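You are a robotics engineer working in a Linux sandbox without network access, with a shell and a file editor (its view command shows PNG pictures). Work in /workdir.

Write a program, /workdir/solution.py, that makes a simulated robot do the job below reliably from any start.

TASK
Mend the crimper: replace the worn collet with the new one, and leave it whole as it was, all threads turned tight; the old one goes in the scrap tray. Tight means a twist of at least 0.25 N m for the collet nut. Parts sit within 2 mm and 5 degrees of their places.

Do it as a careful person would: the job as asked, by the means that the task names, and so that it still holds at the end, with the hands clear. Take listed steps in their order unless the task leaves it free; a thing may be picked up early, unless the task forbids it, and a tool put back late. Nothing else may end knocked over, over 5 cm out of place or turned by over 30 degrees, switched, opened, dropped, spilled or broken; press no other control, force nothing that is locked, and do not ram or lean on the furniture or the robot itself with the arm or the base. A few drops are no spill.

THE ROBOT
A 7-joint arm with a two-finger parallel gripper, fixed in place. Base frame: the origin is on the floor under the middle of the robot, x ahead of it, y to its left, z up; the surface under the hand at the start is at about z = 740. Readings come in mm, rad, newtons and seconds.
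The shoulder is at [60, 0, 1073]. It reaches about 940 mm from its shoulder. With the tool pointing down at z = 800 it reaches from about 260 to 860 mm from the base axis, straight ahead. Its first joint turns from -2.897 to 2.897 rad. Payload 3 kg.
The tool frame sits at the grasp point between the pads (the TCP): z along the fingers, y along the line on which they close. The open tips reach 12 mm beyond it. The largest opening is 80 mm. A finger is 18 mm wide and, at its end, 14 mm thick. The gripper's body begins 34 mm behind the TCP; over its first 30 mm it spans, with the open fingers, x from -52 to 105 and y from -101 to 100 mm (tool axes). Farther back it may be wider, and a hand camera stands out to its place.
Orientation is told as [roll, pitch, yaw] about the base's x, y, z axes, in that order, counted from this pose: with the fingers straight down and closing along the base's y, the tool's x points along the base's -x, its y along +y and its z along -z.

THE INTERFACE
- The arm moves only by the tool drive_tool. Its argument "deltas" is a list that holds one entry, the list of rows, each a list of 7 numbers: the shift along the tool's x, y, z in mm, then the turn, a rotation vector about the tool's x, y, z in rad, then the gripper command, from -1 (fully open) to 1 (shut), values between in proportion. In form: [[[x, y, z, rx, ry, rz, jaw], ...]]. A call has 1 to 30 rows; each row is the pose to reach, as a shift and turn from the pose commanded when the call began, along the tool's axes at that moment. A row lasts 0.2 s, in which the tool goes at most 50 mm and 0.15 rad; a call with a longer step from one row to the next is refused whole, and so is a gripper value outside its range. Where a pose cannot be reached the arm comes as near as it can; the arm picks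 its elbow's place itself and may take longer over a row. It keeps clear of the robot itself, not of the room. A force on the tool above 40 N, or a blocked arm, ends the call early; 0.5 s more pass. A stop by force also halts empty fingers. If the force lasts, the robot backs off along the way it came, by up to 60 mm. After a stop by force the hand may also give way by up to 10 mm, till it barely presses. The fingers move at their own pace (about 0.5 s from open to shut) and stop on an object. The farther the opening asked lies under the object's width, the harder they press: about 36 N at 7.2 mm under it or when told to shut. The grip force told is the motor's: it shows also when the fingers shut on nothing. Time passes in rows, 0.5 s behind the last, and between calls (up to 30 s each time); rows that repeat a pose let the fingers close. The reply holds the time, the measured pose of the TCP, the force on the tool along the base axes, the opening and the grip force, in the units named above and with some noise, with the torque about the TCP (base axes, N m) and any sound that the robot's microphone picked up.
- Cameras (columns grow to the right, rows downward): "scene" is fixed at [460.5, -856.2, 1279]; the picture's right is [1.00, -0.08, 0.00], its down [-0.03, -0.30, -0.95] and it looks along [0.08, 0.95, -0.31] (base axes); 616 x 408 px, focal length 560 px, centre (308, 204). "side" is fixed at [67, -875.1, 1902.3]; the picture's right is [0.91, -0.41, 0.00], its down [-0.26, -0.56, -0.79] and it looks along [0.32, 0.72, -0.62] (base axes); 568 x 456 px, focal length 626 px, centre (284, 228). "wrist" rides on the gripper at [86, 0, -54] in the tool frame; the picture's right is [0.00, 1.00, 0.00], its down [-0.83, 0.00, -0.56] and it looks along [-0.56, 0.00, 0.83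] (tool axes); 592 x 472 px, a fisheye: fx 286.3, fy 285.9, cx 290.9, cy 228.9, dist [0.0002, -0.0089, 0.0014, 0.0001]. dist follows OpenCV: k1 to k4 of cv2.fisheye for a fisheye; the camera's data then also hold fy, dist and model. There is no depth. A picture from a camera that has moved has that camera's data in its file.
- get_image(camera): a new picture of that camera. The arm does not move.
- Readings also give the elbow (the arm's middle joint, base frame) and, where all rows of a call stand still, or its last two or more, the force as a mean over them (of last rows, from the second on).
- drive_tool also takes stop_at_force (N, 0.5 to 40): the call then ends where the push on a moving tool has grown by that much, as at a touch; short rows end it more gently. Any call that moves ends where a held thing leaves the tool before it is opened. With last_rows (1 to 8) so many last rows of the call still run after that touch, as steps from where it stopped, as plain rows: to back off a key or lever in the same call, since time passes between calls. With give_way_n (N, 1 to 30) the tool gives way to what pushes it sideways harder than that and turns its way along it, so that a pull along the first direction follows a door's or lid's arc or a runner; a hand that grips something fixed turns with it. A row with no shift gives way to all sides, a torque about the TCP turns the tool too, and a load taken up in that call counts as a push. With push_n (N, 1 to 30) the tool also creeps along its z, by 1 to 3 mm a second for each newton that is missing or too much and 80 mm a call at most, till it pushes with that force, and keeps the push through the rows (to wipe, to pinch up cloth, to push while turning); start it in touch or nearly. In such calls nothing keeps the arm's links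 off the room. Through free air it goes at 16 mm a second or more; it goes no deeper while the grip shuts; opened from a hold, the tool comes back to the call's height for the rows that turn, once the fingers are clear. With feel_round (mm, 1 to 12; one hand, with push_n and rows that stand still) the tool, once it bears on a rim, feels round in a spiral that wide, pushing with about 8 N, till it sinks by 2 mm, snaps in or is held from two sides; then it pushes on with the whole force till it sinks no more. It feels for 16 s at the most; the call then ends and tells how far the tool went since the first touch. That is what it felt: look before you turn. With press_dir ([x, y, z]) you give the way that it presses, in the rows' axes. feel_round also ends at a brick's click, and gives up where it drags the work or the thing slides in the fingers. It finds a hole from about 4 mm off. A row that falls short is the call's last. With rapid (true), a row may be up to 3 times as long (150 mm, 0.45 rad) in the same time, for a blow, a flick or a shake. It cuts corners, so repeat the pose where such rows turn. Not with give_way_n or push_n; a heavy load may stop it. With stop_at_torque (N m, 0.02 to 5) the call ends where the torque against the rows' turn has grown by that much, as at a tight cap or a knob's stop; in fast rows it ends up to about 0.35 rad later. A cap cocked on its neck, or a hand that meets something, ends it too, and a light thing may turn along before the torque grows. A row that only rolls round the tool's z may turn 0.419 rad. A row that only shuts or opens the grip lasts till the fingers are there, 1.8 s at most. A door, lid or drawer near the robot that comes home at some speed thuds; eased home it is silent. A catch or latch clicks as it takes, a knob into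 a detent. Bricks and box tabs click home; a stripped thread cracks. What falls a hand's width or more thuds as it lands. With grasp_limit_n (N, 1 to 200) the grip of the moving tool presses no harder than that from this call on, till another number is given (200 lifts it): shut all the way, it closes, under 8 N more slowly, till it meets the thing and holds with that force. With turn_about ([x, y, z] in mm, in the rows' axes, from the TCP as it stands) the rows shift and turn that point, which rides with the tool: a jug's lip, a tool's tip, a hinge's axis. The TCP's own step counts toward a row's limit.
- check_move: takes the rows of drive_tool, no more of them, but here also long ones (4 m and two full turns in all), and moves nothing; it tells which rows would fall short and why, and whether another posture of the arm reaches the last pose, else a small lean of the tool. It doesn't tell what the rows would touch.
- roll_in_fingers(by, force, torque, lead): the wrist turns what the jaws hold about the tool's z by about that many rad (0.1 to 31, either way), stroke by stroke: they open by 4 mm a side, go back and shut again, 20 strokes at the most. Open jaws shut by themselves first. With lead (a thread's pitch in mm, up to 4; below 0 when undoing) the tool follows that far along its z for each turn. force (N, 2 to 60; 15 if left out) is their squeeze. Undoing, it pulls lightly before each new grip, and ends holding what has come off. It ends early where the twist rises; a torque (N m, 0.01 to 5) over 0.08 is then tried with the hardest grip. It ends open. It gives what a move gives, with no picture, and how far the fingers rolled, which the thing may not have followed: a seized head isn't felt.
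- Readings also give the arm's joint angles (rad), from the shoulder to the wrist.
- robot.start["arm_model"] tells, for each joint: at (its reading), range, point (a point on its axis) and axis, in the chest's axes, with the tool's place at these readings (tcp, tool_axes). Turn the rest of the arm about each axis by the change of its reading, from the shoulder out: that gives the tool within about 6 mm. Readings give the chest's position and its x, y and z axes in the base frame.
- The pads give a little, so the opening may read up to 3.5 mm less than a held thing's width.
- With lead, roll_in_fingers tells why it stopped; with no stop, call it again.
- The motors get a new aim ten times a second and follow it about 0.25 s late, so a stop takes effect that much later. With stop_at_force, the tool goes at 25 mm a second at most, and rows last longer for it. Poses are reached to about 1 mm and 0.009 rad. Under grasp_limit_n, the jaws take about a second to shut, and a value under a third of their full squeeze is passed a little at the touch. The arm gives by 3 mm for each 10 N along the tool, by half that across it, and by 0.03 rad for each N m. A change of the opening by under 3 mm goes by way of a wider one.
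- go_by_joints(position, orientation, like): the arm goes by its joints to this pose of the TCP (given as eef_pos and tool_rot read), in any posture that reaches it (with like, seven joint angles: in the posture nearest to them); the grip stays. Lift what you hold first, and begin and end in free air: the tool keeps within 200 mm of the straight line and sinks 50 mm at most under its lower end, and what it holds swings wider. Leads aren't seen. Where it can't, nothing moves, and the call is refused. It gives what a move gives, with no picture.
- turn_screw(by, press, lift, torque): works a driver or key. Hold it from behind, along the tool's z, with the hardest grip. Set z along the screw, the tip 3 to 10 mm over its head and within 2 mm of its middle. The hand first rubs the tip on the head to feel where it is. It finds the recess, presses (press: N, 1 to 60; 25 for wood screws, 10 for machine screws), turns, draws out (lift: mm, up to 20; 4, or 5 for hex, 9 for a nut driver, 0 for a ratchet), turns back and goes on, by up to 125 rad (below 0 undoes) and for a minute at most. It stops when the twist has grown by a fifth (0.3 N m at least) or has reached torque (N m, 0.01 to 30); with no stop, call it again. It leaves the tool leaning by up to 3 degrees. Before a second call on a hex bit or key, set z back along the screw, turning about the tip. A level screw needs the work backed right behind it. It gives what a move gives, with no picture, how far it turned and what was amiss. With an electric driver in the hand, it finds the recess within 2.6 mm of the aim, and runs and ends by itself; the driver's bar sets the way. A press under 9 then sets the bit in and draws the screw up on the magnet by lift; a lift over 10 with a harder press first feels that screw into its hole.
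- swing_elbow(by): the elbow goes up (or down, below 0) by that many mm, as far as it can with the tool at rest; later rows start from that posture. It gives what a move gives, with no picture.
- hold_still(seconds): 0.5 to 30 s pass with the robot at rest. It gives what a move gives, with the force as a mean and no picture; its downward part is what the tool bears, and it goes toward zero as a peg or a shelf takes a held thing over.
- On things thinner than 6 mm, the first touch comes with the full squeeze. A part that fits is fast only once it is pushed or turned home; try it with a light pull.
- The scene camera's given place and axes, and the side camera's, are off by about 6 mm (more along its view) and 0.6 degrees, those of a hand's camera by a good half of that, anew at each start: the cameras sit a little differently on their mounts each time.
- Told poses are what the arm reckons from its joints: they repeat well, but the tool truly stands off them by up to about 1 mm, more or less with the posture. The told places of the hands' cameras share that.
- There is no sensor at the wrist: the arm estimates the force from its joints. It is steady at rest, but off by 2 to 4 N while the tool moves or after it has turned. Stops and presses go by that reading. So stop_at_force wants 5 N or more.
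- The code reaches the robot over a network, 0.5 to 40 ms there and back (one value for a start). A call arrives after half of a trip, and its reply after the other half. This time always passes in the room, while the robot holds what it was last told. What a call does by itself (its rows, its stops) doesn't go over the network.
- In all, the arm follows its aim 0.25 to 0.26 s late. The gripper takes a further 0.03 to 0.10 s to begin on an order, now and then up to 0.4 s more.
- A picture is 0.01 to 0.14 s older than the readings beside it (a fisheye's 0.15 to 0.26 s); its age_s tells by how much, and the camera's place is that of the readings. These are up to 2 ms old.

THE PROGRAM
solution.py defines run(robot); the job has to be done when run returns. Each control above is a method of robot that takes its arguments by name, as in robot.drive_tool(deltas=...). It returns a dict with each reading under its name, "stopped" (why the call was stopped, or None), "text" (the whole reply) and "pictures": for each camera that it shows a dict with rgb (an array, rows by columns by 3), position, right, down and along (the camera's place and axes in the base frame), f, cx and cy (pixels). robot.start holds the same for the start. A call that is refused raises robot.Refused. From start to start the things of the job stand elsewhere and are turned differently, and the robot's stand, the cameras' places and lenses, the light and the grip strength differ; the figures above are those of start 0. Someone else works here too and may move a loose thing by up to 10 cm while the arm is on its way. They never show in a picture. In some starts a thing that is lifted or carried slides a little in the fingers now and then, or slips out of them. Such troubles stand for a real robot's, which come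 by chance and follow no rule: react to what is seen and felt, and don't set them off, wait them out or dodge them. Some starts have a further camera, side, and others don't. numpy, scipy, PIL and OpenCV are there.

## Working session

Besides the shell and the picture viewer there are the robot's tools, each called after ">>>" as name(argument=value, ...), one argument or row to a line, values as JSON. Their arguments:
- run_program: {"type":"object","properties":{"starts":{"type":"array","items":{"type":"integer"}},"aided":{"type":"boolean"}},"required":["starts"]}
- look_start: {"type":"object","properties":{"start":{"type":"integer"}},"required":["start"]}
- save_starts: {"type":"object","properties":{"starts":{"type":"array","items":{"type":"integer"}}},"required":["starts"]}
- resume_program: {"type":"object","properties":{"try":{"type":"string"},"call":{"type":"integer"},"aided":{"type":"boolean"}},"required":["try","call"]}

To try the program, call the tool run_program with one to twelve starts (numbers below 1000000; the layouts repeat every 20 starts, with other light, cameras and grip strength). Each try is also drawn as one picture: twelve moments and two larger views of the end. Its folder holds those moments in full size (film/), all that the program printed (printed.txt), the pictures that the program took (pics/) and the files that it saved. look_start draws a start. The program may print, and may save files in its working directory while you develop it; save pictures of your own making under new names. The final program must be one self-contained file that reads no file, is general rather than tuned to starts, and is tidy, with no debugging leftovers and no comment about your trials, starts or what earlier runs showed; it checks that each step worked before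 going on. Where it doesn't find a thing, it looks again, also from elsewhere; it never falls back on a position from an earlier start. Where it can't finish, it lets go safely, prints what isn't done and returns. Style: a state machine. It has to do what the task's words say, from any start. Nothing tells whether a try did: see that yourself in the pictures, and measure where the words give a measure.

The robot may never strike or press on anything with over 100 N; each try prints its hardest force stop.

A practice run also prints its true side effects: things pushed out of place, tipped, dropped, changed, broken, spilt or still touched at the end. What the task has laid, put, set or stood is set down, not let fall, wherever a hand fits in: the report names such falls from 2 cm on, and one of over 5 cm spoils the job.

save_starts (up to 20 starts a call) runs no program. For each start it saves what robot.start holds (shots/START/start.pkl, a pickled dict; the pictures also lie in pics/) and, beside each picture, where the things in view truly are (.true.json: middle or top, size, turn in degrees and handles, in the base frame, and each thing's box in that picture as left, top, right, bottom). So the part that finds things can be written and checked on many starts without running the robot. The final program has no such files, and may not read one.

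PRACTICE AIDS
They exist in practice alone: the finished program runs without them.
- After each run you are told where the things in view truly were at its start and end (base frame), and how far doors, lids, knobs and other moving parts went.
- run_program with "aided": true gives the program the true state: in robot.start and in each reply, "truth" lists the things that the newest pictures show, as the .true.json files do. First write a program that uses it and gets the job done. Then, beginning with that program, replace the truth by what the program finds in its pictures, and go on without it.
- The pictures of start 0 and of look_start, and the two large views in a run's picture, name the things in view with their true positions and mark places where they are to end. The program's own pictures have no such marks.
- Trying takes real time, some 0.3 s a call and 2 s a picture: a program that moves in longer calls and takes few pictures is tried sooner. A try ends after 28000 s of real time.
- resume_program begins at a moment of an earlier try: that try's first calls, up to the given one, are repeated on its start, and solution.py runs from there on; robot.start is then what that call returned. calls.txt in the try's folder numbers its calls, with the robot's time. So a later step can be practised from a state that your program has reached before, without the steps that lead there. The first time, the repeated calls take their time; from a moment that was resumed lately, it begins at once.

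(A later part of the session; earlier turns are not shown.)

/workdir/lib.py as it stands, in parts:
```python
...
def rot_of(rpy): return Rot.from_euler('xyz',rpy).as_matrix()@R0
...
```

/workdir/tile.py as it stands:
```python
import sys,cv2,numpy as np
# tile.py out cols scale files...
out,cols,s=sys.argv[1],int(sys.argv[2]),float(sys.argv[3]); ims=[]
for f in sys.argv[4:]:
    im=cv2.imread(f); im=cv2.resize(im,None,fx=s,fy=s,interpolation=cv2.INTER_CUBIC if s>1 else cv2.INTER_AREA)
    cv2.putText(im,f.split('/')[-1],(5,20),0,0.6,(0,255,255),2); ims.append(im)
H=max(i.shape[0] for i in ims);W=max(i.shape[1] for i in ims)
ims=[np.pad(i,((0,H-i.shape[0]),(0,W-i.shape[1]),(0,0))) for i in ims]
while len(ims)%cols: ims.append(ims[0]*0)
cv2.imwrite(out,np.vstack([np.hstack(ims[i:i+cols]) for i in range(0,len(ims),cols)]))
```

```bash
cd /workdir; cut -c1-330 runs/008*/printed.txt | sed 's/stop None pics \[\]//' | cut -c1-330; python3 tile.py pics/t.png 4 0.85 runs/008_start3/x_*.png; tail -1 runs/008*/calls.txt
```

```text
turn t 241.7 p [610.9, 318.5, 839.4] r [0.002, 0.002, -1.203] F [2.8, 2.5, 5.1] T [-0.56, -0.32, -0.26] o 0.0 g 25.9 
None
[('collet nut', [493.0, 197.0, 756.0], -53.0, 180, [740.0, 773.0]), ('finger guard', [481.0, 418.0, 769.0], -90.0, 0, [740.0, 798.0])]
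grip t 243.9 p [610.4, 318.3, 839.4] r [0.0, 0.0, -1.21] F [1.0, 2.5, 0.4] T [-0.38, -0.26, -0.21] o 56.0 g 0.0 
go t 248.0 p [609.2, 320.7, 837.8] r [0.003, 0.0, 1.211] F [0.2, 2.7, 1.3] T [-0.02, -0.09, -0.26] o 56.0 g 0.0 
grip t 250.1 p [609.5, 321.2, 837.8] r [0.002, 0.0, 1.209] F [-0.4, 2.2, 0.1] T [0.1, -0.15, -0.25] o 28.2 g 27.8 
turn t 253.1 p [609.5, 321.4, 835.7] r [0.0, 0.009, -1.192] F [1.6, 2.7, 6.5] T [-0.47, -0.08, -0.21] o 28.0 g 35.5 
None
[('collet nut', [493.0, 197.0, 756.0], -53.0, 180, [740.0, 773.0]), ('finger guard', [481.0, 418.0, 769.0], -90.0, 0, [740.0, 798.0])]
grip t 254.6 p [609.3, 321.3, 835.6] r [0.0, 0.009, -1.197] F [2.3, 3.8, 1.5] T [-0.56, -0.13, -0.22] o 56.0 g 0.1 
go t 258.5 p [610.7, 319.3, 834.4] r [-0.002, 0.0, 1.211] F [0.9, 1.0, 0.8] T [0.05, 0.0, -0.08] o 56.0 g 0.0 
grip t 260.2 p [610.7, 319.3, 834.4] r [-0.002, 0.0, 1.209] F [-0.9, 1.1, 2.1] T [0.03, -0.15, -0.02] o 29.0 g 28.4 
turn t 263.1 p [610.2, 319.4, 833.4] r [0.0, -0.002, -1.197] F [0.8, 1.5, 4.8] T [-0.33, -0.43, -0.15] o 28.8 g 35.9 
None
[('collet nut', [493.0, 197.0, 756.0], -53.0, 180, [740.0, 773.0]), ('finger guard', [481.0, 418.0, 769.0], -90.0, 0, [740.0, 798.0])]
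grip t 264.3 p [610.4, 319.8, 832.1] r [-0.002, -0.003, -1.192] F [1.3, 1.3, -0.3] T [-0.39, -0.3, -0.27] o 55.8 g 0.1 
go t 268.2 p [610.0, 319.8, 833.2] r [0.003, 0.002, 1.201] F [0.4, 1.0, 1.1] T [-0.02, -0.06, -0.09] o 55.8 g 0.1 
grip t 269.9 p [610.1, 319.8, 833.2] r [0.003, 0.0, 1.201] F [-0.4, 1.6, 0.1] T [-0.05, -0.15, -0.09] o 28.5 g 27.4 
turn t 272.8 p [610.2, 319.5, 832.9] r [0.003, 0.0, -1.209] F [-0.2, 2.3, 5.5] T [-0.57, -0.42, -0.26] o 28.2 g 34.9 
None
[('collet nut', [493.0, 197.0, 756.0], -53.0, 180, [740.0, 773.0]), ('finger guard', [481.0, 418.0, 769.0], -90.0, 0, [740.0, 798.0])]
grip t 274.4 p [610.0, 319.4, 832.9] r [0.003, 0.0, -1.213] F [0.1, 1.6, 0.7] T [-0.37, -0.39, -0.24] o 56.2 g 0.1 
go t 278.5 p [610.4, 320.2, 831.4] r [0.002, 0.002, 1.217] F [-2.2, 0.9, 0.4] T [0.06, -0.1, -0.08] o 56.2 g 0.0 
grip t 280.2 p [610.5, 320.2, 831.4] r [0.002, 0.002, 1.217] F [-1.7, 0.7, 0.6] T [0.12, -0.06, -0.07] o 29.0 g 28.9 
turn t 283.1 p [609.7, 320.6, 829.6] r [-0.002, 0.004, -1.19] F [2.8, 1.4, 3.8] T [-0.25, -0.11, -0.23] o 28.8 g 35.3 
None
[('collet nut', [493.0, 197.0, 756.0], -53.0, 180, [740.0, 773.0]), ('finger guard', [481.0, 418.0, 769.0], -90.0, 0, [740.0, 798.0])]
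grip t 284.3 p [609.8, 320.8, 828.7] r [-0.002, 0.003, -1.182] F [4.7, 1.1, -0.3] T [-0.25, 0.1, -0.22] o 55.8 g 0.1 
go t 288.2 p [609.8, 319.7, 829.3] r [0.0, 0.004, 1.194] F [-1.3, 0.0, 1.3] T [0.17, -0.33, -0.05] o 55.8 g 0.1 
grip t 289.9 p [609.9, 319.7, 829.4] r [0.0, 0.004, 1.194] F [-1.5, 0.3, -0.5] T [0.11, -0.34, -0.06] o 29.0 g 28.6 
turn t 292.8 p [610.3, 319.9, 827.4] r [0.002, 0.002, -1.21] F [0.3, 2.3, 4.0] T [-0.43, -0.34, -0.23] o 28.5 g 34.4 
None
[('collet nut', [493.0, 197.0, 756.0], -53.0, 180, [740.0, 773.0]), ('finger guard', [481.0, 418.0, 769.0], -90.0, 0, [740.0, 798.0])]
grip t 294.0 p [610.1, 319.4, 826.1] r [0.002, 0.001, -1.201] F [2.7, 1.4, 1.0] T [-0.38, -0.07, -0.25] o 56.5 g 0.0 
go t 298.1 p [609.7, 320.0, 827.0] r [-0.002, 0.007, 1.199] F [-2.2, 0.5, 1.8] T [0.06, -0.06, -0.13] o 56.5 g 0.1 
grip t 299.8 p [610.4, 320.4, 827.5] r [0.0, 0.0, 1.199] F [-0.1, 0.6, 2.7] T [0.08, -0.12, -0.13] o 29.2 g 28.0 
turn t 302.7 p [610.0, 320.6, 827.5] r [0.0, -0.004, -1.206] F [2.8, 0.9, 3.6] T [-0.34, -0.02, -0.35] o 29.0 g 35.9 
None
[('collet nut', [493.0, 197.0, 756.0], -53.0, 180, [740.0, 773.0]), ('finger guard', [481.0, 418.0, 769.0], -90.0, 0, [740.0, 798.0])]
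grip t 303.9 p [610.0, 320.3, 826.6] r [0.0, -0.004, -1.206] F [1.1, 0.2, 1.0] T [-0.33, -0.22, -0.3] o 56.0 g 0.0 
go t 308.0 p [610.0, 319.7, 827.0] r [0.0, 0.003, 1.205] F [-0.6, 0.6, 0.2] T [0.01, -0.22, -0.01] o 56.0 g 0.1 
grip t 309.7 p [609.9, 319.9, 827.5] r [0.0, 0.001, 1.206] F [0.0, -1.9, 1.9] T [0.29, -0.09, -0.03] o 28.8 g 27.6 
turn t 312.6 p [610.2, 319.9, 827.5] r [0.002, 0.002, -1.205] F [0.4, 1.9, 7.3] T [-0.42, -0.37, -0.14] o 28.5 g 35.0 
None
[('collet nut', [493.0, 197.0, 756.0], -53.0, 180, [740.0, 773.0]), ('finger guard', [481.0, 418.0, 769.0], -90.0, 0, [740.0, 798.0])]
grip t 313.8 p [610.0, 319.9, 824.5] r [-0.003, 0.0, -1.199] F [2.2, 0.4, -1.6] T [-0.22, -0.25, -0.18] o 55.5 g 0.1 
go t 317.7 p [610.4, 320.6, 827.8] r [0.0, 0.002, 1.206] F [0.5, 0.7, 2.4] T [0.02, -0.23, 0.04] o 55.5 g 0.0 
grip t 319.2 p [609.9, 319.9, 827.5] r [0.002, 0.001, 1.201] F [2.1, 0.9, 0.8] T [-0.04, 0.01, 0.04] o 29.0 g 28.1 
turn t 322.1 p [610.2, 319.7, 827.5] r [0.0, 0.003, -1.202] F [1.6, 2.4, 0.8] T [-0.35, -0.33, -0.26] o 29.0 g 36.1 
None
[('collet nut', [493.0, 197.0, 756.0], -53.0, 180, [740.0, 773.0]), ('finger guard', [481.0, 418.0, 769.0], -90.0, 0, [740.0, 798.0])]
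grip t 323.3 p [610.6, 319.9, 825.7] r [0.0, 0.002, -1.196] F [2.8, 3.0, -0.3] T [-0.44, -0.26, -0.28] o 56.0 g 0.2 
go t 327.2 p [609.5, 320.3, 827.5] r [-0.002, 0.002, 1.199] F [-0.4, -0.7, 2.1] T [0.19, 0.01, 0.03] o 56.0 g 0.1 
grip t 328.9 p [609.5, 320.4, 827.6] r [-0.002, 0.002, 1.199] F [0.2, 0.0, 0.8] T [0.12, 0.02, -0.04] o 29.0 g 28.2 
turn t 331.8 p [609.5, 320.4, 827.6] r [0.003, 0.002, -1.211] F [1.3, 0.8, 4.5] T [-0.36, -0.17, -0.32] o 29.0 g 35.3 
None
[('collet nut', [493.0, 197.0, 756.0], -53.0, 180, [740.0, 773.0]), ('finger guard', [481.0, 418.0, 769.0], -90.0, 0, [740.0, 798.0])]
grip t 332.9 p [609.3, 320.4, 826.4] r [0.002, 0.0, -1.203] F [2.4, 1.9, 1.4] T [-0.44, -0.04, -0.19] o 56.0 g 0.1 
go t 337.1 p [609.8, 319.6, 827.4] r [0.0, 0.003, 1.201] F [-1.3, 0.7, 2.0] T [0.17, -0.23, -0.13] o 56.0 g 0.0 
grip t 338.6 p [610.0, 319.6, 827.6] r [0.0, 0.002, 1.201] F [-2.1, -0.3, 1.7] T [0.28, -0.17, -0.16] o 28.8 g 28.3 
turn t 341.5 p [610.6, 319.7, 827.6] r [0.002, 0.002, -1.204] F [1.3, 2.2, 6.1] T [-0.67, -0.07, -0.2] o 28.5 g 35.5 
None
[('collet nut', [493.0, 197.0, 756.0], -53.0, 180, [740.0, 773.0]), ('finger guard', [481.0, 418.0, 769.0], -90.0, 0, [740.0, 798.0])]
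grip t 343.5 p [610.3, 319.3, 827.6] r [0.002, 0.0, -1.215] F [2.1, 3.3, 0.6] T [-0.77, -0.12, -0.14] o 55.5 g 0.0 
go t 347.6 p [610.1, 320.9, 825.6] r [-0.002, 0.006, 1.218] F [-1.1, -1.1, 0.0] T [0.03, -0.2, 0.08] o 55.5 g 0.1 
grip t 349.1 p [610.5, 320.7, 825.4] r [-0.002, 0.006, 1.218] F [-0.9, -0.3, 1.3] T [-0.19, -0.6, -0.12] o 31.5 g 28.8 
turn t 350.0 p [610.6, 320.9, 825.5] r [-0.005, 0.004, 1.148] F [-0.2, 0.2, 3.7] T [0.12, 0.6, -0.13] o 31.5 g 35.9 stop stopped in row 2: the torque grew by the amount asked; the commanded pose is now the measured one pics []
None
[('collet nut', [493.0, 197.0, 756.0], -53.0, 180, [740.0, 773.0]), ('finger guard', [481.0, 418.0, 769.0], -90.0, 0, [740.0, 798.0])]
time_s: 350.0
eef_pos: [610.6, 320.9, 825.5]
tool_rot: [-0.005, 0.004, 1.148]
force: [-0.2, 0.2, 3.7]
wrist_torque: [0.12, 0.6, -0.13]
opening: 31.5
grip_force: 35.9
joint angles: [0.276, 0.63, 0.265, 1.866, -0.258, 0.679, -0.454]
elbow: [295.1, 89.1, 1282.0]
joints allow a turn about the tool's z of: [3.316, -3.491]
chest position: [-0.1, 0.0, 1073.1]
chest axes: [[1.0, 0.0, 0.0001], [0.0, 1.0, 0.0], [-0.0001, 0.0, 1.0]]
stops so far: 1, the hardest at 40 N
stopped in row 2: the torque grew by the amount asked; the commanded pose is now the measured one
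nudge t 351.1 p [610.6, 320.9, 825.6] r [-0.003, 0.003, 1.154] F [-0.5, 0.9, 1.5] T [-0.42, -0.69, -0.15] o 31.5 g 36.4 
None
nudge t 352.2 p [610.5, 320.9, 825.6] r [-0.004, 0.003, 1.148] F [-0.7, 2.0, 1.5] T [-0.45, -0.66, -0.02] o 31.5 g 36.5 
None
nudge t 353.3 p [610.5, 320.9, 825.6] r [-0.005, 0.003, 1.142] F [0.2, 0.2, 1.9] T [-0.21, -0.53, -0.25] o 31.5 g 35.9 
None
nudge t 354.4 p [610.6, 320.9, 825.6] r [-0.004, 0.003, 1.136] F [-0.3, 0.0, 2.7] T [0.1, 0.27, 0.58] o 31.5 g 35.8 
None
nudge t 355.6 p [610.6, 320.9, 825.6] r [-0.003, 0.004, 1.133] F [-0.4, -1.7, 2.9] T [0.36, 0.4, 0.6] o 31.5 g 35.6 
None
nudge t 356.7 p [610.6, 321.0, 825.6] r [-0.004, 0.005, 1.12] F [0.1, -0.2, 3.9] T [0.21, 0.46, 0.51] o 31.5 g 35.9 
None
nudge t 357.8 p [610.7, 321.1, 825.6] r [-0.003, 0.005, 1.108] F [0.1, -1.5, 2.6] T [0.37, 0.39, 0.68] o 31.5 g 35.7 
None
nudge t 358.9 p [610.7, 321.2, 825.6] r [-0.005, 0.005, 1.103] F [0.3, -0.9, 2.6] T [0.3, 0.3, 0.52] o 31.5 g 35.9 
None
nudge t 360.0 p [610.8, 321.4, 825.8] r [-0.005, 0.005, 1.089] F [1.7, -1.3, 2.1] T [0.31, 0.39, 0.54] o 31.2 g 35.1 
None
nudge t 361.1 p [610.8, 321.4, 825.8] r [-0.005, 0.005, 1.082] F [1.4, -0.7, 3.7] T [0.24, 0.45, 0.46] o 31.2 g 35.5 
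None
[('collet nut', [493.0, 197.0, 756.0], -53.0, 180, [740.0, 773.0]), ('finger guard', [481.0, 418.0, 769.0], -90.0, 0, [740.0, 798.0])]
grip t 362.3 p [610.8, 321.5, 825.9] r [-0.005, 0.005, 1.065] F [-0.4, 0.5, 0.8] T [0.0, -0.06, -0.13] o 56.2 g 0.1 
go t 364.8 p [609.9, 319.7, 899.6] r [0.004, -0.004, 0.0] F [0.2, 2.6, -1.1] T [-0.21, -0.21, -0.05] o 56.2 g 0.1 
go t 366.5 p [479.9, 418.5, 880.8] r [-0.004, 0.002, 0.0] F [0.0, 2.0, 1.1] T [-0.18, -0.25, -0.06] o 80.0 g 0.0 
go t 367.6 p [480.9, 420.0, 811.9] r [-0.002, 0.002, 0.0] F [0.1, 0.4, 1.8] T [-0.1, -0.07, -0.12] o 80.0 g 0.0 
go t 369.6 p [480.6, 419.0, 782.1] r [0.005, 0.003, 0.0] F [0.6, -0.3, 0.6] T [0.21, -0.04, 0.11] o 80.0 g 0.0 
go t 370.5 p [480.6, 419.0, 782.2] r [-0.002, -0.004, 0.0] F [-0.7, 0.5, 0.9] T [0.11, -0.12, 0.01] o 80.0 g 0.2 
grip t 372.0 p [480.6, 419.0, 782.2] r [-0.002, -0.004, 0.0] F [-0.7, 0.4, 1.3] T [0.1, -0.14, 0.0] o 58.2 g 27.8 
go t 373.3 p [480.5, 418.1, 899.2] r [0.003, 0.003, 0.002] F [1.6, -0.4, -1.8] T [0.08, -0.01, 0.01] o 58.2 g 28.6 
go t 375.0 p [610.0, 319.5, 900.1] r [-0.003, -0.002, -0.005] F [-0.1, 2.6, -3.1] T [-0.37, -0.22, 0.03] o 58.2 g 28.3 
go t 376.0 p [609.9, 320.2, 895.4] r [0.002, 0.002, 0.004] F [0.1, -0.5, -0.4] T [-0.03, -0.15, 0.07] o 58.2 g 28.2 
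go t 381.2 p [609.8, 320.3, 832.3] r [-0.002, 0.0, 0.003] F [1.2, 3.3, 1.3] T [-0.32, 0.14, -0.12] o 58.2 g 28.6 stop stopped in row 24: the force on the tool changed by as much as was asked; the commanded pose now lies on the row's line, as far along as the tool got pics []
snap
[('collet nut', [493.0, 197.0, 756.0], -53.0, 180, [740.0, 773.0]), ('finger guard', [610.0, 320.0, 819.0], -90.0, 0, [790.0, 848.0])]
go t 383.4 p [609.8, 320.3, 832.3] r [-0.002, 0.0, 0.003] F [-5.0, -2.0, 11.8] T [-0.14, 0.03, 0.0] o 58.2 g 28.2 
None
[('collet nut', [493.0, 197.0, 756.0], -53.0, 180, [740.0, 773.0]), ('finger guard', [610.0, 320.0, 819.0], -90.0, 0, [790.0, 848.0])]
grip t 385.0 p [609.8, 320.3, 832.3] r [-0.002, 0.0, 0.002] F [0.7, -0.4, -2.4] T [0.06, 0.08, 0.01] o 80.0 g 0.1 
go t 386.3 p [609.9, 319.6, 943.6] r [0.0, 0.0, 0.003] F [-0.7, -1.1, -2.0] T [0.08, 0.02, -0.01] o 80.0 g 0.0 
255 386.3 s get_image
```

View /workdir/runs/008_start3/film.png

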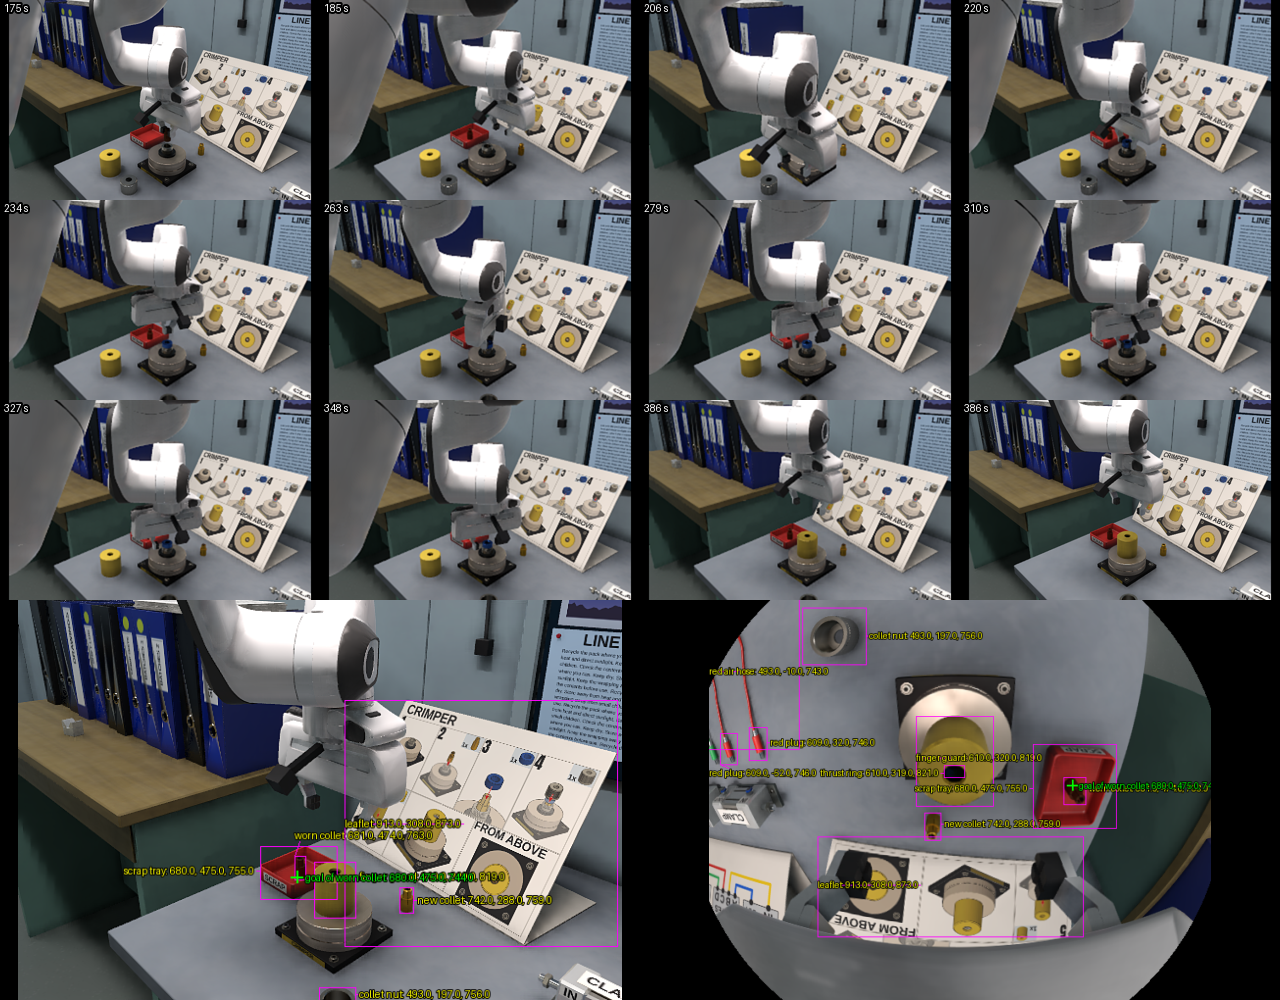

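```bash
cd /workdir; ls runs/008_start3 runs/008_start3/pics | head -80; diff <(head -168 runs/007*/calls.txt) <(head -168 runs/008*/calls.txt) | head -20
```

```text
runs/008_start3:
a.pkl
b.pkl
c.pkl
calls.txt
film
film.png
pics
printed.txt
solution.py
x_a.png
x_b.png
x_c.png

runs/008_start3/pics:
206_wrist.json
206_wrist.png
212_wrist.json
212_wrist.png
218_wrist.json
218_wrist.png
223_wrist.json
223_wrist.png
229_wrist.json
229_wrist.png
234_wrist.json
234_wrist.png
240_wrist.json
240_wrist.png
246_wrist.json
246_wrist.png
251_wrist.json
251_wrist.png
257_wrist.json
257_wrist.png
262_wrist.json
262_wrist.png
268_wrist.json
268_wrist.png
279_wrist.json
279_wrist.png
291_wrist.json
291_wrist.png
293_wrist.json
293_wrist.png
295_wrist.json
295_wrist.png
296_wrist.json
296_wrist.png
300_wrist.json
300_wrist.png
133,168c133,168
< 133 195.2 s drive_tool
< 134 195.2 s get_image
< 135 196.8 s drive_tool
< 136 197.7 s drive_tool
< 137 197.7 s get_image
< 138 200.9 s drive_tool
< 139 200.9 s get_image
< 140 202.1 s drive_tool
< 141 203.2 s drive_tool
< 142 203.2 s get_image
< 143 204.9 s drive_tool
< 144 206.2 s drive_tool
< 145 208.2 s drive_tool
< 146 209.1 s drive_tool
< 147 210.8 s drive_tool
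< 148 212.3 s drive_tool
< 149 212.3 s get_image
< 150 214.1 s drive_tool
< 151 215.0 s drive_tool
```

```bash
cd /workdir; python3 - <<'E'
import pickle,numpy as np
from lib import *
for s in range(20):
    d=pickle.load(open(f'shots/{s}/start.pkl','rb')); w=d['pictures']['wrist']
    R=rot_of(d['tool_rot']); p=np.array(d['eef_pos'])
    print(s,w['rgb'].shape,w['f'],w.get('fy'),w['cx'],w['cy'],w.get('dist'),(R.T@(w['position']-p)).round(1),(R.T@w['along']).round(3),(R.T@w['right']).round(3))
E
cat > solution.py <<'E'
import sys; sys.path.insert(0,'/workdir')
from lib import *
def run(robot):
    rep=robot.start; P=np.array(rep['eef_pos']); R=rot_of(rep['tool_rot'])
    np.set_printoptions(precision=2,suppress=True)
    def go(p,yaw,step=40,hold=1,**k):
        nonlocal P,R
        p=np.array(p,float); Rn=rot_of([0,0,yaw]); d=R.T@(p-P); w=Rot.from_matrix(R.T@Rn).as_rotvec()
        n=int(max(1,np.ceil(np.linalg.norm(d)/step),np.ceil(np.linalg.norm(w)/.14)))
        rows=[[*(d*(i+1)/n),*(w*(i+1)/n),-1] for i in range(n)]; rows+=[rows[-1]]*hold
        r=robot.drive_tool(deltas=[[list(map(float,x)) for x in rows]],**k); P,R=p,Rn
        print(p,yaw,hold,'err',np.array(r['eef_pos'])-p,(np.array(r['tool_rot'])-[0,0,yaw])*1000,r['force'],r['wrist_torque'],r['time_s'])
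    c=[610,320]
    for hold in (0,1,4):
        go([*c,950],0,hold=hold); go([*c,950],0,hold=hold); go([*c,900],0,hold=hold); go([*c,880],0,step=4,hold=hold)
        go([610.5,320,880],0,hold=hold);go([611,320,880],0,hold=hold);go([611,320.5,880],0,hold=hold)
        go([*c,900],1.2,hold=hold); go([*c,900],-1.2,hold=hold); go([480,200,880],0,hold=hold); go([*c,900],0,hold=hold)
E
```

```text
0 (472, 592, 3) 286.3 285.9 290.9 228.9 [ 0.0002 -0.0089  0.0014  0.0001] [ 86.5  -0.4 -53.9] [-0.561 -0.001  0.828] [-0.001  1.     0.001]
1 (472, 592, 3) 286.3 285.9 290.9 228.9 [ 0.0002 -0.0089  0.0014  0.0001] [ 86.4   0.1 -53.5] [-0.562  0.     0.827] [0.001 1.    0.   ]
2 (472, 592, 3) 286.3 285.9 290.9 228.9 [ 0.0002 -0.0089  0.0014  0.0001] [ 86.    0.  -53.9] [-0.563  0.001  0.826] [-0.001  1.    -0.001]
3 (472, 592, 3) 286.3 285.9 290.9 228.9 [ 0.0002 -0.0089  0.0014  0.0001] [ 86.8   0.6 -53.6] [-0.563 -0.001  0.827] [0.001 1.    0.001]
4 (472, 592, 3) 286.3 285.9 290.9 228.9 [ 0.0002 -0.0089  0.0014  0.0001] [ 86.   -0.2 -53.8] [-0.561  0.001  0.828] [-0.001  1.    -0.002]
5 (472, 592, 3) 286.3 285.9 290.9 228.9 [ 0.0002 -0.0089  0.0014  0.0001] [ 86.3   0.  -54.1] [-0.562  0.001  0.827] [ 0.002  1.    -0.   ]
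6 (472, 592, 3) 286.3 285.9 290.9 228.9 [ 0.0002 -0.0089  0.0014  0.0001] [ 86.9   0.4 -54. ] [-0.561  0.     0.828] [0.001 1.    0.001]
7 (472, 592, 3) 286.3 285.9 290.9 228.9 [ 0.0002 -0.0089  0.0014  0.0001] [ 87.1   0.1 -54. ] [-0.561  0.     0.828] [0.001 1.    0.   ]
8 (472, 592, 3) 286.3 285.9 290.9 228.9 [ 0.0002 -0.0089  0.0014  0.0001] [ 86.    0.1 -54.2] [-0.561 -0.001  0.828] [-0.002  1.    -0.   ]
9 (472, 592, 3) 286.3 285.9 290.9 228.9 [ 0.0002 -0.0089  0.0014  0.0001] [ 86.6   0.4 -53.7] [-0.564 -0.     0.826] [0.001 1.    0.001]
10 (472, 592, 3) 286.3 285.9 290.9 228.9 [ 0.0002 -0.0089  0.0014  0.0001] [ 86.    0.1 -53.8] [-0.563 -0.003  0.827] [-0.002  1.     0.002]
11 (472, 592, 3) 286.3 285.9 290.9 228.9 [ 0.0002 -0.0089  0.0014  0.0001] [ 86.   -0.7 -54. ] [-0.563  0.001  0.827] [ 0.001  1.    -0.   ]
12 (472, 592, 3) 286.3 285.9 290.9 228.9 [ 0.0002 -0.0089  0.0014  0.0001] [ 86.3   0.2 -53.9] [-0.561  0.     0.828] [ 0.  1. -0.]
13 (472, 592, 3) 286.3 285.9 290.9 228.9 [ 0.0002 -0.0089  0.0014  0.0001] [ 87.1  -0.2 -53.9] [-0.563 -0.     0.826] [-0.001  1.    -0.001]
14 (472, 592, 3) 286.3 285.9 290.9 228.9 [ 0.0002 -0.0089  0.0014  0.0001] [ 86.2   0.3 -54.1] [-0.562 -0.002  0.827] [-0.001  1.     0.002]
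15 (472, 592, 3) 286.3 285.9 290.9 228.9 [ 0.0002 -0.0089  0.0014  0.0001] [ 86.2   0.2 -54. ] [-0.564  0.001  0.826] [ 0.001  1.    -0.001]
16 (472, 592, 3) 286.3 285.9 290.9 228.9 [ 0.0002 -0.0089  0.0014  0.0001] [ 87.1   0.  -53.7] [-0.562 -0.002  0.827] [-0.001  1.     0.002]
17 (472, 592, 3) 286.3 285.9 290.9 228.9 [ 0.0002 -0.0089  0.0014  0.0001] [ 87.    0.6 -54.1] [-0.562  0.     0.828] [-0.  1. -0.]
18 (472, 592, 3) 286.3 285.9 290.9 228.9 [ 0.0002 -0.0089  0.0014  0.0001] [ 86.3  -0.3 -53.9] [-0.562 -0.001  0.827] [-0.001  1.     0.001]
19 (472, 592, 3) 286.3 285.9 290.9 228.9 [ 0.0002 -0.0089  0.0014  0.0001] [ 86.1   0.2 -54. ] [-0.561  0.002  0.828] [ 0.001  1.    -0.001]
```

>>> run_program(
  starts=[3],
)

```text
start 3: the program ran to its end; ended at 62 s after 33 calls; force stops 0; side effects: none; picture: runs/009_start3/film.png
truly, at the start (base frame, mm): new collet middle [739.0, 295.0, 759.0], turned -81.0 degrees; collet nut middle [610.0, 320.0, 824.0], turned -90.0 degrees; finger guard middle [610.0, 320.0, 819.0], turned -90.0 degrees; scrap top [680.0, 475.0, 744.0], turned -90.0 degrees
truly, at the end (base frame, mm): new collet middle [739.0, 295.0, 759.0], turned -81.0 degrees; collet nut middle [610.0, 320.0, 824.0], turned -90.0 degrees; finger guard middle [610.0, 320.0, 819.0], turned -90.0 degrees; worn collet middle [610.0, 320.0, 820.0], turned -90.0 degrees; scrap top [680.0, 475.0, 744.0], turned -90.0 degrees; scrap tray middle [680.0, 475.0, 755.0], turned -90.0 degrees; leaflet middle [913.0, 308.0, 873.0], turned -98.0 degrees; red plug middle [609.0, 32.0, 746.0], turned -90.0 degrees; red air hose middle [493.0, -10.0, 743.0]; red plug middle [609.0, -52.0, 746.0], turned -90.0 degrees
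.1, 0.5, -0.9] [0.2, -0.04, 0.19] 9.7
[610. 320. 900.] -1.2 0 err [0.3 1.  0.2] [-2.  4. -1.] [-1.4, 1.9, -1.1] [-0.27, -0.45, 0.05] 13.8
[480. 200. 880.] 0 0 err [-0.3  0.4 -0.1] [ 2. -3.  5.] [1.0, 1.5, -0.6] [-0.11, -0.09, 0.07] 16.1
[610. 320. 900.] 0 0 err [-0.1  0.7 -0.3] [-2.  0.  2.] [-1.6, -0.6, 0.2] [0.13, -0.39, -0.07] 17.7
[610. 320. 950.] 0 1 err [0.1 0.1 0.2] [ 2. -2.  2.] [-0.3, 2.2, -1.5] [-0.29, -0.24, 0.06] 18.8
[610. 320. 950.] 0 1 err [0.1 0.1 0. ] [ 2. -2.  2.] [-0.5, 2.1, -0.3] [-0.23, -0.26, 0.07] 19.7
[610. 320. 900.] 0 1 err [ 0.2  0.3 -0.3] [ 2. -2.  2.] [0.6, 0.8, 0.4] [-0.14, -0.09, -0.04] 20.8
[610. 320. 880.] 0 1 err [ 0.4  0.5 -0.1] [ 2. -2.  2.] [0.0, -0.5, -0.2] [0.08, -0.19, 0.12] 22.5
[610.5 320.  880. ] 0 1 err [-0.1  0.5  0. ] [ 2. -2.  2.] [-0.1, -0.2, -0.3] [0.07, -0.18, 0.15] 23.4
[611. 320. 880.] 0 1 err [0.2 0.5 0.1] [ 2. -2.  2.] [-0.6, -0.5, -0.2] [0.11, -0.23, 0.18] 24.4
[611.  320.5 880. ] 0 1 err [0.3 0.  0.2] [ 2. -2.  2.] [-0.5, 0.3, -0.6] [0.03, -0.21, 0.18] 25.3
[610. 320. 900.] 1.2 1 err [0.1 0.9 0. ] [-5. -2.  2.] [-2.5, -0.2, -0.2] [0.35, -0.31, 0.09] 27.8
[610. 320. 900.] -1.2 1 err [ 0.4  0.6 -0.3] [ 2.  2. -3.] [0.5, 0.6, -1.3] [-0.21, -0.3, -0.04] 32.1
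[480. 200. 880.] 0 1 err [0.2 0.5 0.3] [-2. -2.  4.] [-1.1, 1.2, -0.9] [-0.15, -0.54, -0.03] 34.6
[610. 320. 900.] 0 1 err [-0.3  1.1  0.1] [-3.  0.  2.] [-2.2, -0.3, -0.6] [0.14, -0.33, -0.2] 36.4
[610. 320. 950.] 0 4 err [-0.2  0.5  0.1] [-2.  0.  2.] [-0.9, 1.2, -2.3] [-0.19, -0.34, 0.07] 38.1
[610. 320. 950.] 0 4 err [-0.2  0.5  0.1] [-2.  0.  2.] [-0.8, 0.8, -1.4] [-0.11, -0.36, 0.08] 39.6
[610. 320. 900.] 0 4 err [0.  0.7 0. ] [-2.  0.  2.] [-0.1, -0.3, -2.0] [0.26, -0.2, 0.1] 41.3
[610. 320. 880.] 0 4 err [ 0.1  0.8 -0.1] [-2.  0.  2.] [-0.6, 0.6, 1.5] [0.17, -0.27, 0.03] 43.6
[610.5 320.  880. ] 0 4 err [0.3 0.1 0.4] [-2.  0.  2.] [-1.9, 0.1, 0.5] [0.2, -0.38, 0.06] 45.1
[611. 320. 880.] 0 4 err [0.4 0.8 0.2] [-2.  0.  2.] [-1.3, 0.2, 0.4] [0.09, -0.31, -0.02] 46.6
[611.  320.5 880. ] 0 4 err [0.4 0.3 0.2] [-2.  0.  2.] [-1.3, 0.4, 0.6] [0.07, -0.3, -0.01] 48.2
[610. 320. 900.] 1.2 4 err [0.8 0.4 0.5] [-2.  2. -3.] [-2.2, 0.7, -1.7] [0.18, -0.26, 0.04] 51.3
[610. 320. 900.] -1.2 4 err [0.4 0.1 0.3] [ 3. -4.  4.] [-0.2, 2.1, -0.8] [-0.35, -0.37, -0.12] 56.2
[480. 200. 880.] 0 4 err [0.1 0.5 0.5] [ 0. -2.  2.] [-0.8, 1.3, -0.9] [-0.04, -0.15, 0.14] 59.3
[610. 320. 900.] 0 4 err [0.1 0.8 0.2] [0. 0. 2.] [0.3, 1.8, -2.4] [-0.08, -0.13, 0.08] 61.6
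```

```bash
cd /workdir; head -22 runs/009*/printed.txt
```

```text
[610. 320. 950.] 0 0 err [0.3 0.1 0.4] [2. 2. 0.] [-0.2, 0.4, -0.1] [-0.02, -0.19, 0.05] 1.9
[610. 320. 950.] 0 0 err [ 0.1 -0.1  0. ] [ 2. -1.  0.] [-0.5, -0.4, 0.1] [0.01, -0.17, 0.03] 2.7
[610. 320. 900.] 0 0 err [0.  0.1 0.4] [ 2. -1.  0.] [-1.3, 1.8, -0.1] [-0.07, -0.3, 0.01] 3.6
[610. 320. 880.] 0 0 err [0.3 0.1 0.5] [ 2. -1.  0.] [-2.5, 1.0, -0.8] [0.02, -0.45, 0.06] 5.1
[610.5 320.  880. ] 0 0 err [-0.2  0.   0.6] [ 2. -1.  0.] [-2.5, 0.4, -0.3] [0.08, -0.47, 0.07] 5.8
[611. 320. 880.] 0 0 err [0.  0.9 0.6] [ 2. -1.  0.] [-1.1, -0.1, -0.5] [0.12, -0.41, 0.07] 6.5
[611.  320.5 880. ] 0 0 err [0.  0.4 0.6] [ 2. -1.  0.] [-0.8, -0.1, -1.0] [0.12, -0.38, 0.07] 7.2
[610. 320. 900.] 1.2 0 err [0.1 0.3 0. ] [-3.  0.  3.] [-1.1, 0.5, -0.9] [0.2, -0.04, 0.19] 9.7
[610. 320. 900.] -1.2 0 err [0.3 1.  0.2] [-2.  4. -1.] [-1.4, 1.9, -1.1] [-0.27, -0.45, 0.05] 13.8
[480. 200. 880.] 0 0 err [-0.3  0.4 -0.1] [ 2. -3.  5.] [1.0, 1.5, -0.6] [-0.11, -0.09, 0.07] 16.1
[610. 320. 900.] 0 0 err [-0.1  0.7 -0.3] [-2.  0.  2.] [-1.6, -0.6, 0.2] [0.13, -0.39, -0.07] 17.7
[610. 320. 950.] 0 1 err [0.1 0.1 0.2] [ 2. -2.  2.] [-0.3, 2.2, -1.5] [-0.29, -0.24, 0.06] 18.8
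[610. 320. 950.] 0 1 err [0.1 0.1 0. ] [ 2. -2.  2.] [-0.5, 2.1, -0.3] [-0.23, -0.26, 0.07] 19.7
[610. 320. 900.] 0 1 err [ 0.2  0.3 -0.3] [ 2. -2.  2.] [0.6, 0.8, 0.4] [-0.14, -0.09, -0.04] 20.8
[610. 320. 880.] 0 1 err [ 0.4  0.5 -0.1] [ 2. -2.  2.] [0.0, -0.5, -0.2] [0.08, -0.19, 0.12] 22.5
[610.5 320.  880. ] 0 1 err [-0.1  0.5  0. ] [ 2. -2.  2.] [-0.1, -0.2, -0.3] [0.07, -0.18, 0.15] 23.4
[611. 320. 880.] 0 1 err [0.2 0.5 0.1] [ 2. -2.  2.] [-0.6, -0.5, -0.2] [0.11, -0.23, 0.18] 24.4
[611.  320.5 880. ] 0 1 err [0.3 0.  0.2] [ 2. -2.  2.] [-0.5, 0.3, -0.6] [0.03, -0.21, 0.18] 25.3
[610. 320. 900.] 1.2 1 err [0.1 0.9 0. ] [-5. -2.  2.] [-2.5, -0.2, -0.2] [0.35, -0.31, 0.09] 27.8
[610. 320. 900.] -1.2 1 err [ 0.4  0.6 -0.3] [ 2.  2. -3.] [0.5, 0.6, -1.3] [-0.21, -0.3, -0.04] 32.1
[480. 200. 880.] 0 1 err [0.2 0.5 0.3] [-2. -2.  4.] [-1.1, 1.2, -0.9] [-0.15, -0.54, -0.03] 34.6
[610. 320. 900.] 0 1 err [-0.3  1.1  0.1] [-3.  0.  2.] [-2.2, -0.3, -0.6] [0.14, -0.33, -0.2] 36.4
```

```bash
cd /workdir; python3 - <<'E'
import json,re,numpy as np
from lib import *
np.set_printoptions(precision=2,suppress=True)
L=[l for l in open('runs/007_start3/printed.txt') if re.match(r'(go|grip) t',l)]
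calls=[l.split() for l in open('runs/007_start3/calls.txt')]
import glob,pickle
byt={}
for l in L:
    m=re.match(r'\w+ t (\S+) p (\[.*?\]) r (\[.*?\])',l); byt[float(m[1])]=(np.array(eval(m[2])),eval(m[3]))
for f in sorted(glob.glob('runs/007_start3/*.pkl')):
    w=pickle.load(open(f,'rb'))['pictures']['wrist']
    best=min(byt.values(),key=lambda v:np.linalg.norm(rot_of(v[1]).T@(w['position']-v[0])-[86.3,0,-54]))
    R=rot_of(best[1]); print(f[-8:],best[1],R.T@(w['position']-best[0]),R.T@w['along']*1000,R.T@w['right']*1000,w['age_s'])
E
```

```text
t3/a.pkl [-0.002, 0.0, 0.002] [ 86.8    0.27 -53.8 ] [-563.2    -0.07  826.3 ] [   0.3  1000.01    0.3 ] 0.195
3/a2.pkl [0.007, -0.002, -0.002] [ 86.89   0.4  -53.87] [-562.64   -1.26  826.64] [  -0.11 1000.02    1.4 ] 0.203
3/a3.pkl [0.0, 0.003, -0.002] [ 87.06   0.03 -54.04] [-561.49    0.12  827.42] [   0.1 1000.     0. ] 0.189
t3/b.pkl [-0.005, -0.002, 0.0] [ 86.89   0.43 -53.98] [-562.95   -0.27  826.64] [   1.31 1000.02    1.1 ] 0.199
t3/c.pkl [0.002, 0.0, -0.002] [ 87.     0.03 -53.6 ] [-563.2     0.57  826.3 ] [   1. 1000.    0.] 0.209
t3/d.pkl [0.002, 0.0, -0.003] [ 87.     0.45 -53.8 ] [-563.     -1.66  826.4 ] [  -0.5 1000.     1.7] 0.213
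t3/e.pkl [0.0, -0.004, -0.005] [ 86.89   0.36 -53.85] [-562.11   -0.77  827.06] [  -0.3  1000.01    0.7 ] 0.211
t3/f.pkl [0.002, 0.0, -0.003] [ 86.8    0.35 -54.  ] [-562.6    -1.17  826.7 ] [  -0.2 1000.     1.3] 0.188
t3/g.pkl [0.002, 0.0, -0.003] [ 86.7    0.55 -53.6 ] [-560.5    -0.57  828.1 ] [  8.3  999.97   6.4 ] 0.218
t3/h.pkl [-0.002, 0.003, -0.002] [ 87.06   0.02 -53.54] [-562.79    0.07  826.72] [   1.59 1000.      1.  ] 0.212
t3/i.pkl [-0.002, -0.002, 1.204] [ 86.49   0.26 -53.67] [-561.61    0.26  827.33] [   1.43 1000.01    0.7 ] 0.212
t3/j.pkl [0.0, 0.003, 1.204] [ 86.22   0.36 -53.54] [-561.07   -0.08  827.72] [   1.23 1000.08    1.  ] 0.216
```

```bash
cd /workdir; cat > aided.py <<'E'
import numpy as np, pickle, cv2, itertools
from scipy.spatial.transform import Rotation as Rot
np.set_printoptions(precision=2,suppress=True,linewidth=200)
R0=np.diag([-1.,1.,-1.])
def rot_of(rpy): return Rot.from_euler('xyz',rpy).as_matrix()@R0
def yawR(y): return rot_of([0,0,y])
def J(w): return float(np.clip(1-2*w/80,-1,1))
class Lost(Exception): pass
class Arm:
    def __init__(s,robot):
        s.r=robot; s.last=robot.start; s.jaw=J(robot.start['opening']) if robot.start['grip_force']<3 else 1.; s.P=s.p; s.R=s.Rm; s.n=0; s.truth={}; s.log=[]; s.v=0
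        s.see(robot.start)
    def see(s,rep):
        s.fresh={t['name']:t for t in rep.get('truth') or []}; s.truth.update(s.fresh)
    @property
    def p(s): return np.array(s.last['eef_pos'],float)
    @property
    def Rm(s): return rot_of(s.last['tool_rot'])
    def say(s,tag):
        r=s.last; print(tag,'t',r['time_s'],'p',r['eef_pos'],'r',r['tool_rot'],'F',r.get('mean force',r['force']),'T',r['wrist_torque'],'o',r['opening'],'g',r['grip_force'],r.get('heard') or '',(r['stopped'] or '')[:110])
    def path(s,poses,**k):
        rows=[[*map(float,s.R.T@(p-s.P)),*map(float,Rot.from_matrix(s.R.T@R).as_rotvec()),s.jaw] for p,R in poses]
        r=s.last=s.r.drive_tool(deltas=[rows],**k)
        if r['stopped'] or 'push_n' in k:
            if 'measured one' in (r['stopped'] or 'measured one'): s.P,s.R=s.p,s.Rm
            else:
                d=poses[-1][0]-s.P; t=(s.p-s.P)@d/max(d@d,1e-9); s.P=s.P+d*t; s.R=poses[-1][1]
        else: s.P,s.R=poses[-1]
        if s.v or r.get('heard') or (r['stopped'] and 'as was asked' not in r['stopped']): s.say('  ')
        return r
    def go(s,p=None,R=None,w=None,step=35,astep=.14,hold=1,**k):
        p=s.P if p is None else np.array(p,float); R=s.R if R is None else R
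        if w is not None: s.jaw=J(w)
        d=p-s.P; rv=Rot.from_matrix(R@s.R.T).as_rotvec()
        n=min(30-hold,int(max(1,np.ceil(np.linalg.norm(d)/step),np.ceil(np.linalg.norm(rv)/astep))))
        poses=[(s.P+d*(i+1)/n,Rot.from_rotvec(rv*(i+1)/n).as_matrix()@s.R) for i in range(n)]
        return s.path(poses+poses[-1:]*hold,**k)
    def grip(s,w,**k):
        s.jaw=J(w); return s.path([(s.P,s.R)]*2,**k)
    def shot(s,tag,cam='wrist'):
        rep=s.r.get_image(camera=cam); s.see(rep); pic=dict(rep['pictures'][cam])
        s.n+=1; cv2.imwrite(f'x_{s.n:03d}_{tag}.png',pic.pop('rgb')[:,:,::-1])
        pickle.dump(dict(pic=pic,truth=rep.get('truth'),last={k:v for k,v in s.last.items() if k not in('pictures','truth')}),open(f'x_{s.n:03d}_{tag}.pkl','wb'))
def box(x0,x1,y0,y1,z0,z1,d=10):
    g=lambda a,b:np.linspace(a,b,max(2,int((b-a)/d)+1))
    P=np.array(list(itertools.product(g(x0,x1),g(y0,y1),g(z0,z1))))
    return P[(P[:,0]==x0)|(P[:,0]==x1)|(P[:,1]==y0)|(P[:,1]==y1)|(P[:,2]==z1)]
HAND=np.vstack([box(-52,35,-101,101,-90,-34),box(35,105,-25,25,-90,-34)])
def hand(w): return np.vstack([HAND,box(-10,10,w/2,w/2+22,-34,12),box(-10,10,-w/2-22,-w/2,-34,12)])
def clear(p,R,w,obs):
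    Q=hand(w)@R.T+p; m=99
    for (x,y,r,top) in obs:
        m=min(m,np.maximum(np.hypot(Q[:,0]-x,Q[:,1]-y)-r,Q[:,2]-top).min())
    return m
H={'finger guard':58,'collet nut':33,'thrust ring':12,'worn collet':38,'new collet':38}
D={'finger guard':59,'collet nut':43,'thrust ring':30,'worn collet':20,'new collet':20}
G={'finger guard':42,'collet nut':21,'thrust ring':13.5,'worn collet':30,'new collet':30}
SEAT={'finger guard':790,'collet nut':808,'thrust ring':825,'worn collet':801,'new collet':801}
def run(robot,stop_at=None):
    a=Arm(robot); Z=yawR(0)
    c=np.array(a.truth['finger guard']['centre'][:2],float)
    def T(n): t=a.truth[n]; return np.array(t.get('centre',t.get('top')),float)
    def show(n): t=a.fresh.get(n); return t and (t['centre'],t['yaw'],t['tilt'],t['foot_top_z'])
    def obs(skip):
        o=[(*c,85,752),(*c,56,791),(*c,26,803),(*c,17,840),(*T('scrap')[:2],70,770),(c[0]+100,c[1]-330,80,810)]
        return o+[(*T(n)[:2],D[n]/2,740+H[n]) for n in H if n!=skip and n in a.truth and np.linalg.norm(T(n)[:2]-c)>30]
    def best_yaw(p,w,n):
        return max(np.arange(-1.4,1.5,.2),key=lambda y:min(clear(p,yawR(y),w,obs(n)),15)-abs(y)*3)
    def spot(n):
        best=None
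        for dx in range(-190,-60,20):
            for dy in range(-170,200,20):
                q=c+[dx,dy]; m=min(np.hypot(*(q-o[:2]))-o[2]-D[n]/2 for o in obs(n))
                if m<35: continue
                sc=min(clear(np.array([*q,740+G[n]]),Z,min(80,D[n]+24),obs(n)),25)+min(m,60)/3-np.hypot(dx,dy)/20-(abs(dy)<120)*30*(n=='finger guard')
                if best is None or sc>best[0]: best=(sc,q)
        return best[1]
    def check(n,tag):
        a.shot(tag+'_'+n.replace(' ',''))
        t=a.fresh.get(n); off=t and a.Rm.T@(np.array(t['centre'])-a.p)
        print(tag,n,'o',a.last['opening'],'off',off,'tilt',t and t['tilt'],'t',a.last['time_s'])
        if a.last['opening']<D[n]-8:
            a.say('LOST'); a.go([*a.P[:2],930],w=80); a.shot('lost'); print('   ->',show(n)); a.shot('losts','scene'); print('   ->',show(n)); raise Lost
    def go(n,*x,**k):
        r=a.go(*x,**k)
        if r['opening']<D[n]-8 or r['stopped'] and 'as was asked' not in r['stopped']: check(n,'stopped')
        return r
    def pick(n):
        while True:
            p=T(n); w=min(80,D[n]+24); z=a.truth[n]['foot_top_z'][0]+G[n]; y=best_yaw(np.array([*p[:2],z]),w,n) if z<800 else 0
            a.go([*a.P[:2],max(a.P[2],885)]); a.go([*p[:2],max(885,z+60)],yawR(y),w=w); a.shot('hover_'+n.replace(' ',''))
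            if np.linalg.norm(T(n)-p)>3: print('MOVED at hover',n,p,T(n)); continue
            a.go([*p[:2],z+45]); a.shot('near_'+n.replace(' ',''))
            if np.linalg.norm(T(n)-p)>3: print('MOVED at near',n,p,T(n)); continue
            a.go([*p[:2],z],stop_at_force=8); a.shot('at_'+n.replace(' ',''))
            if np.linalg.norm(T(n)-p)>3: print('MOVED at grip',n,p,T(n)); continue
            break
        a.grip(0,grasp_limit_n=30); check(n,'gripped'); lift(n,z)
    def lift(n,z):
        go(n,[*a.P[:2],z+35],step=8); go(n,[*a.P[:2],(860 if n in('finger guard','collet nut') else 835)+G[n]]); check(n,'lifted')
    def put(n,q,z0,seat=8,y=None):
        w=min(80,D[n]+24); z=z0+G[n]
        if y is None: y=best_yaw(np.array([*q,z]),w,n) if z<800 else 0
        go(n,[*q,a.P[2]],yawR(y)); check(n,'over')
        if z<800: go(n,[*q,z+12])
        go(n,[*q,z-6],step=4,stop_at_force=seat); print('   put dz',a.p[2]-z); check(n,'down')
    def let(n):
        a.grip(min(80,D[n]+24)); a.go([*a.P[:2],a.P[2]+60]); a.shot('left_'+n.replace(' ','')); print('   left',n,show(n))
    def again(f,n):
        for i in range(3):
            try: return f()
            except Lost:
                if a.truth[n]['tilt']>3 or a.truth[n]['foot_top_z'][0]<730: print('GIVE UP',n); raise SystemExit
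    def unscrew():
        n='collet nut'; z=808+G[n]; a.go([*a.P[:2],900]); a.go([*c,900],Z,w=62); a.shot('hover_nut'); a.go([*c,870]); a.shot('near_nut'); a.go([*c,z+10])
        for i in range(14):
            a.go([*c,z],yawR(-1.3),w=58,astep=.4); a.grip(0,grasp_limit_n=34)
            a.go([*c,z+.62],yawR(1.3),astep=.3,hold=0); z=a.p[2]
            if i>=6:
                a.go([*c,z+3.5],step=1.2,hold=2)
                if a.p[2]>z+2: print('off after',i+1,a.p); break
                a.go([*c,z])
            a.grip(58)
        check(n,'off'); lift(n,z)
    def screw():
        for i in range(14):
            r=a.go([*c,a.P[2]+.62],yawR(-1.3),astep=.2,hold=0,push_n=5,stop_at_torque=.3); a.say('screw')
            if r['stopped']: break
            z=a.p[2]; a.grip(58); a.go([*c,z],yawR(1.3),astep=.4); a.grip(0,grasp_limit_n=34)
        a.shot('tight'); print(show('collet nut'))
        for k in range(8):
            a.go(R=Rot.from_rotvec([0,0,-.01]).as_matrix()@a.R,hold=2); a.say('nudge')
        a.shot('tight2'); print(show('collet nut'))
    a.go([*c,1000],Z); a.shot('top')
    for dx,dy,z,y in [(0,0,930,1.2),(0,0,930,-1.2),(60,0,920,0),(-40,-100,1000,0),(-40,100,1000,0)]: a.go([c[0]+dx,c[1]+dy,z],yawR(y),astep=.14); a.shot('cal')
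    try:
        n='finger guard'; again(lambda:(pick(n),put(n,spot(n),740),let(n)),n)
        n='collet nut'
        try: unscrew(); put(n,spot(n),740); let(n)
        except Lost:
            if a.truth[n]['tilt']>3: raise SystemExit
            again(lambda:(pick(n),put(n,spot(n),740),let(n)),n)
        n='thrust ring'; a.go([*a.P[:2],900]); a.go([*c,900],Z); a.shot('ring'); again(lambda:(pick(n),put(n,spot(n),740),let(n)),n)
        n='worn collet'; again(lambda:(pick(n),put(n,T('scrap')[:2],744),let(n)),n)
        n='new collet'; a.go([*a.P[:2],900]); a.go([*c,880],Z); a.shot('empty'); again(lambda:(pick(n),put(n,c,801),let(n)),n)
        n='thrust ring'; again(lambda:(pick(n),put(n,c,825),let(n)),n)
        n='collet nut'; again(lambda:(pick(n),put(n,c,813,y=1.3)),n); screw(); let(n)
        n='finger guard'; again(lambda:(pick(n),put(n,c,790,15),let(n)),n)
        a.go([*c,950]); a.shot('end'); print('DONE')
    except SystemExit: pass
E
cat > solution.py <<'E'
import sys; sys.path.insert(0,'/workdir')
from aided import run
E
```

```text
(no output)
```

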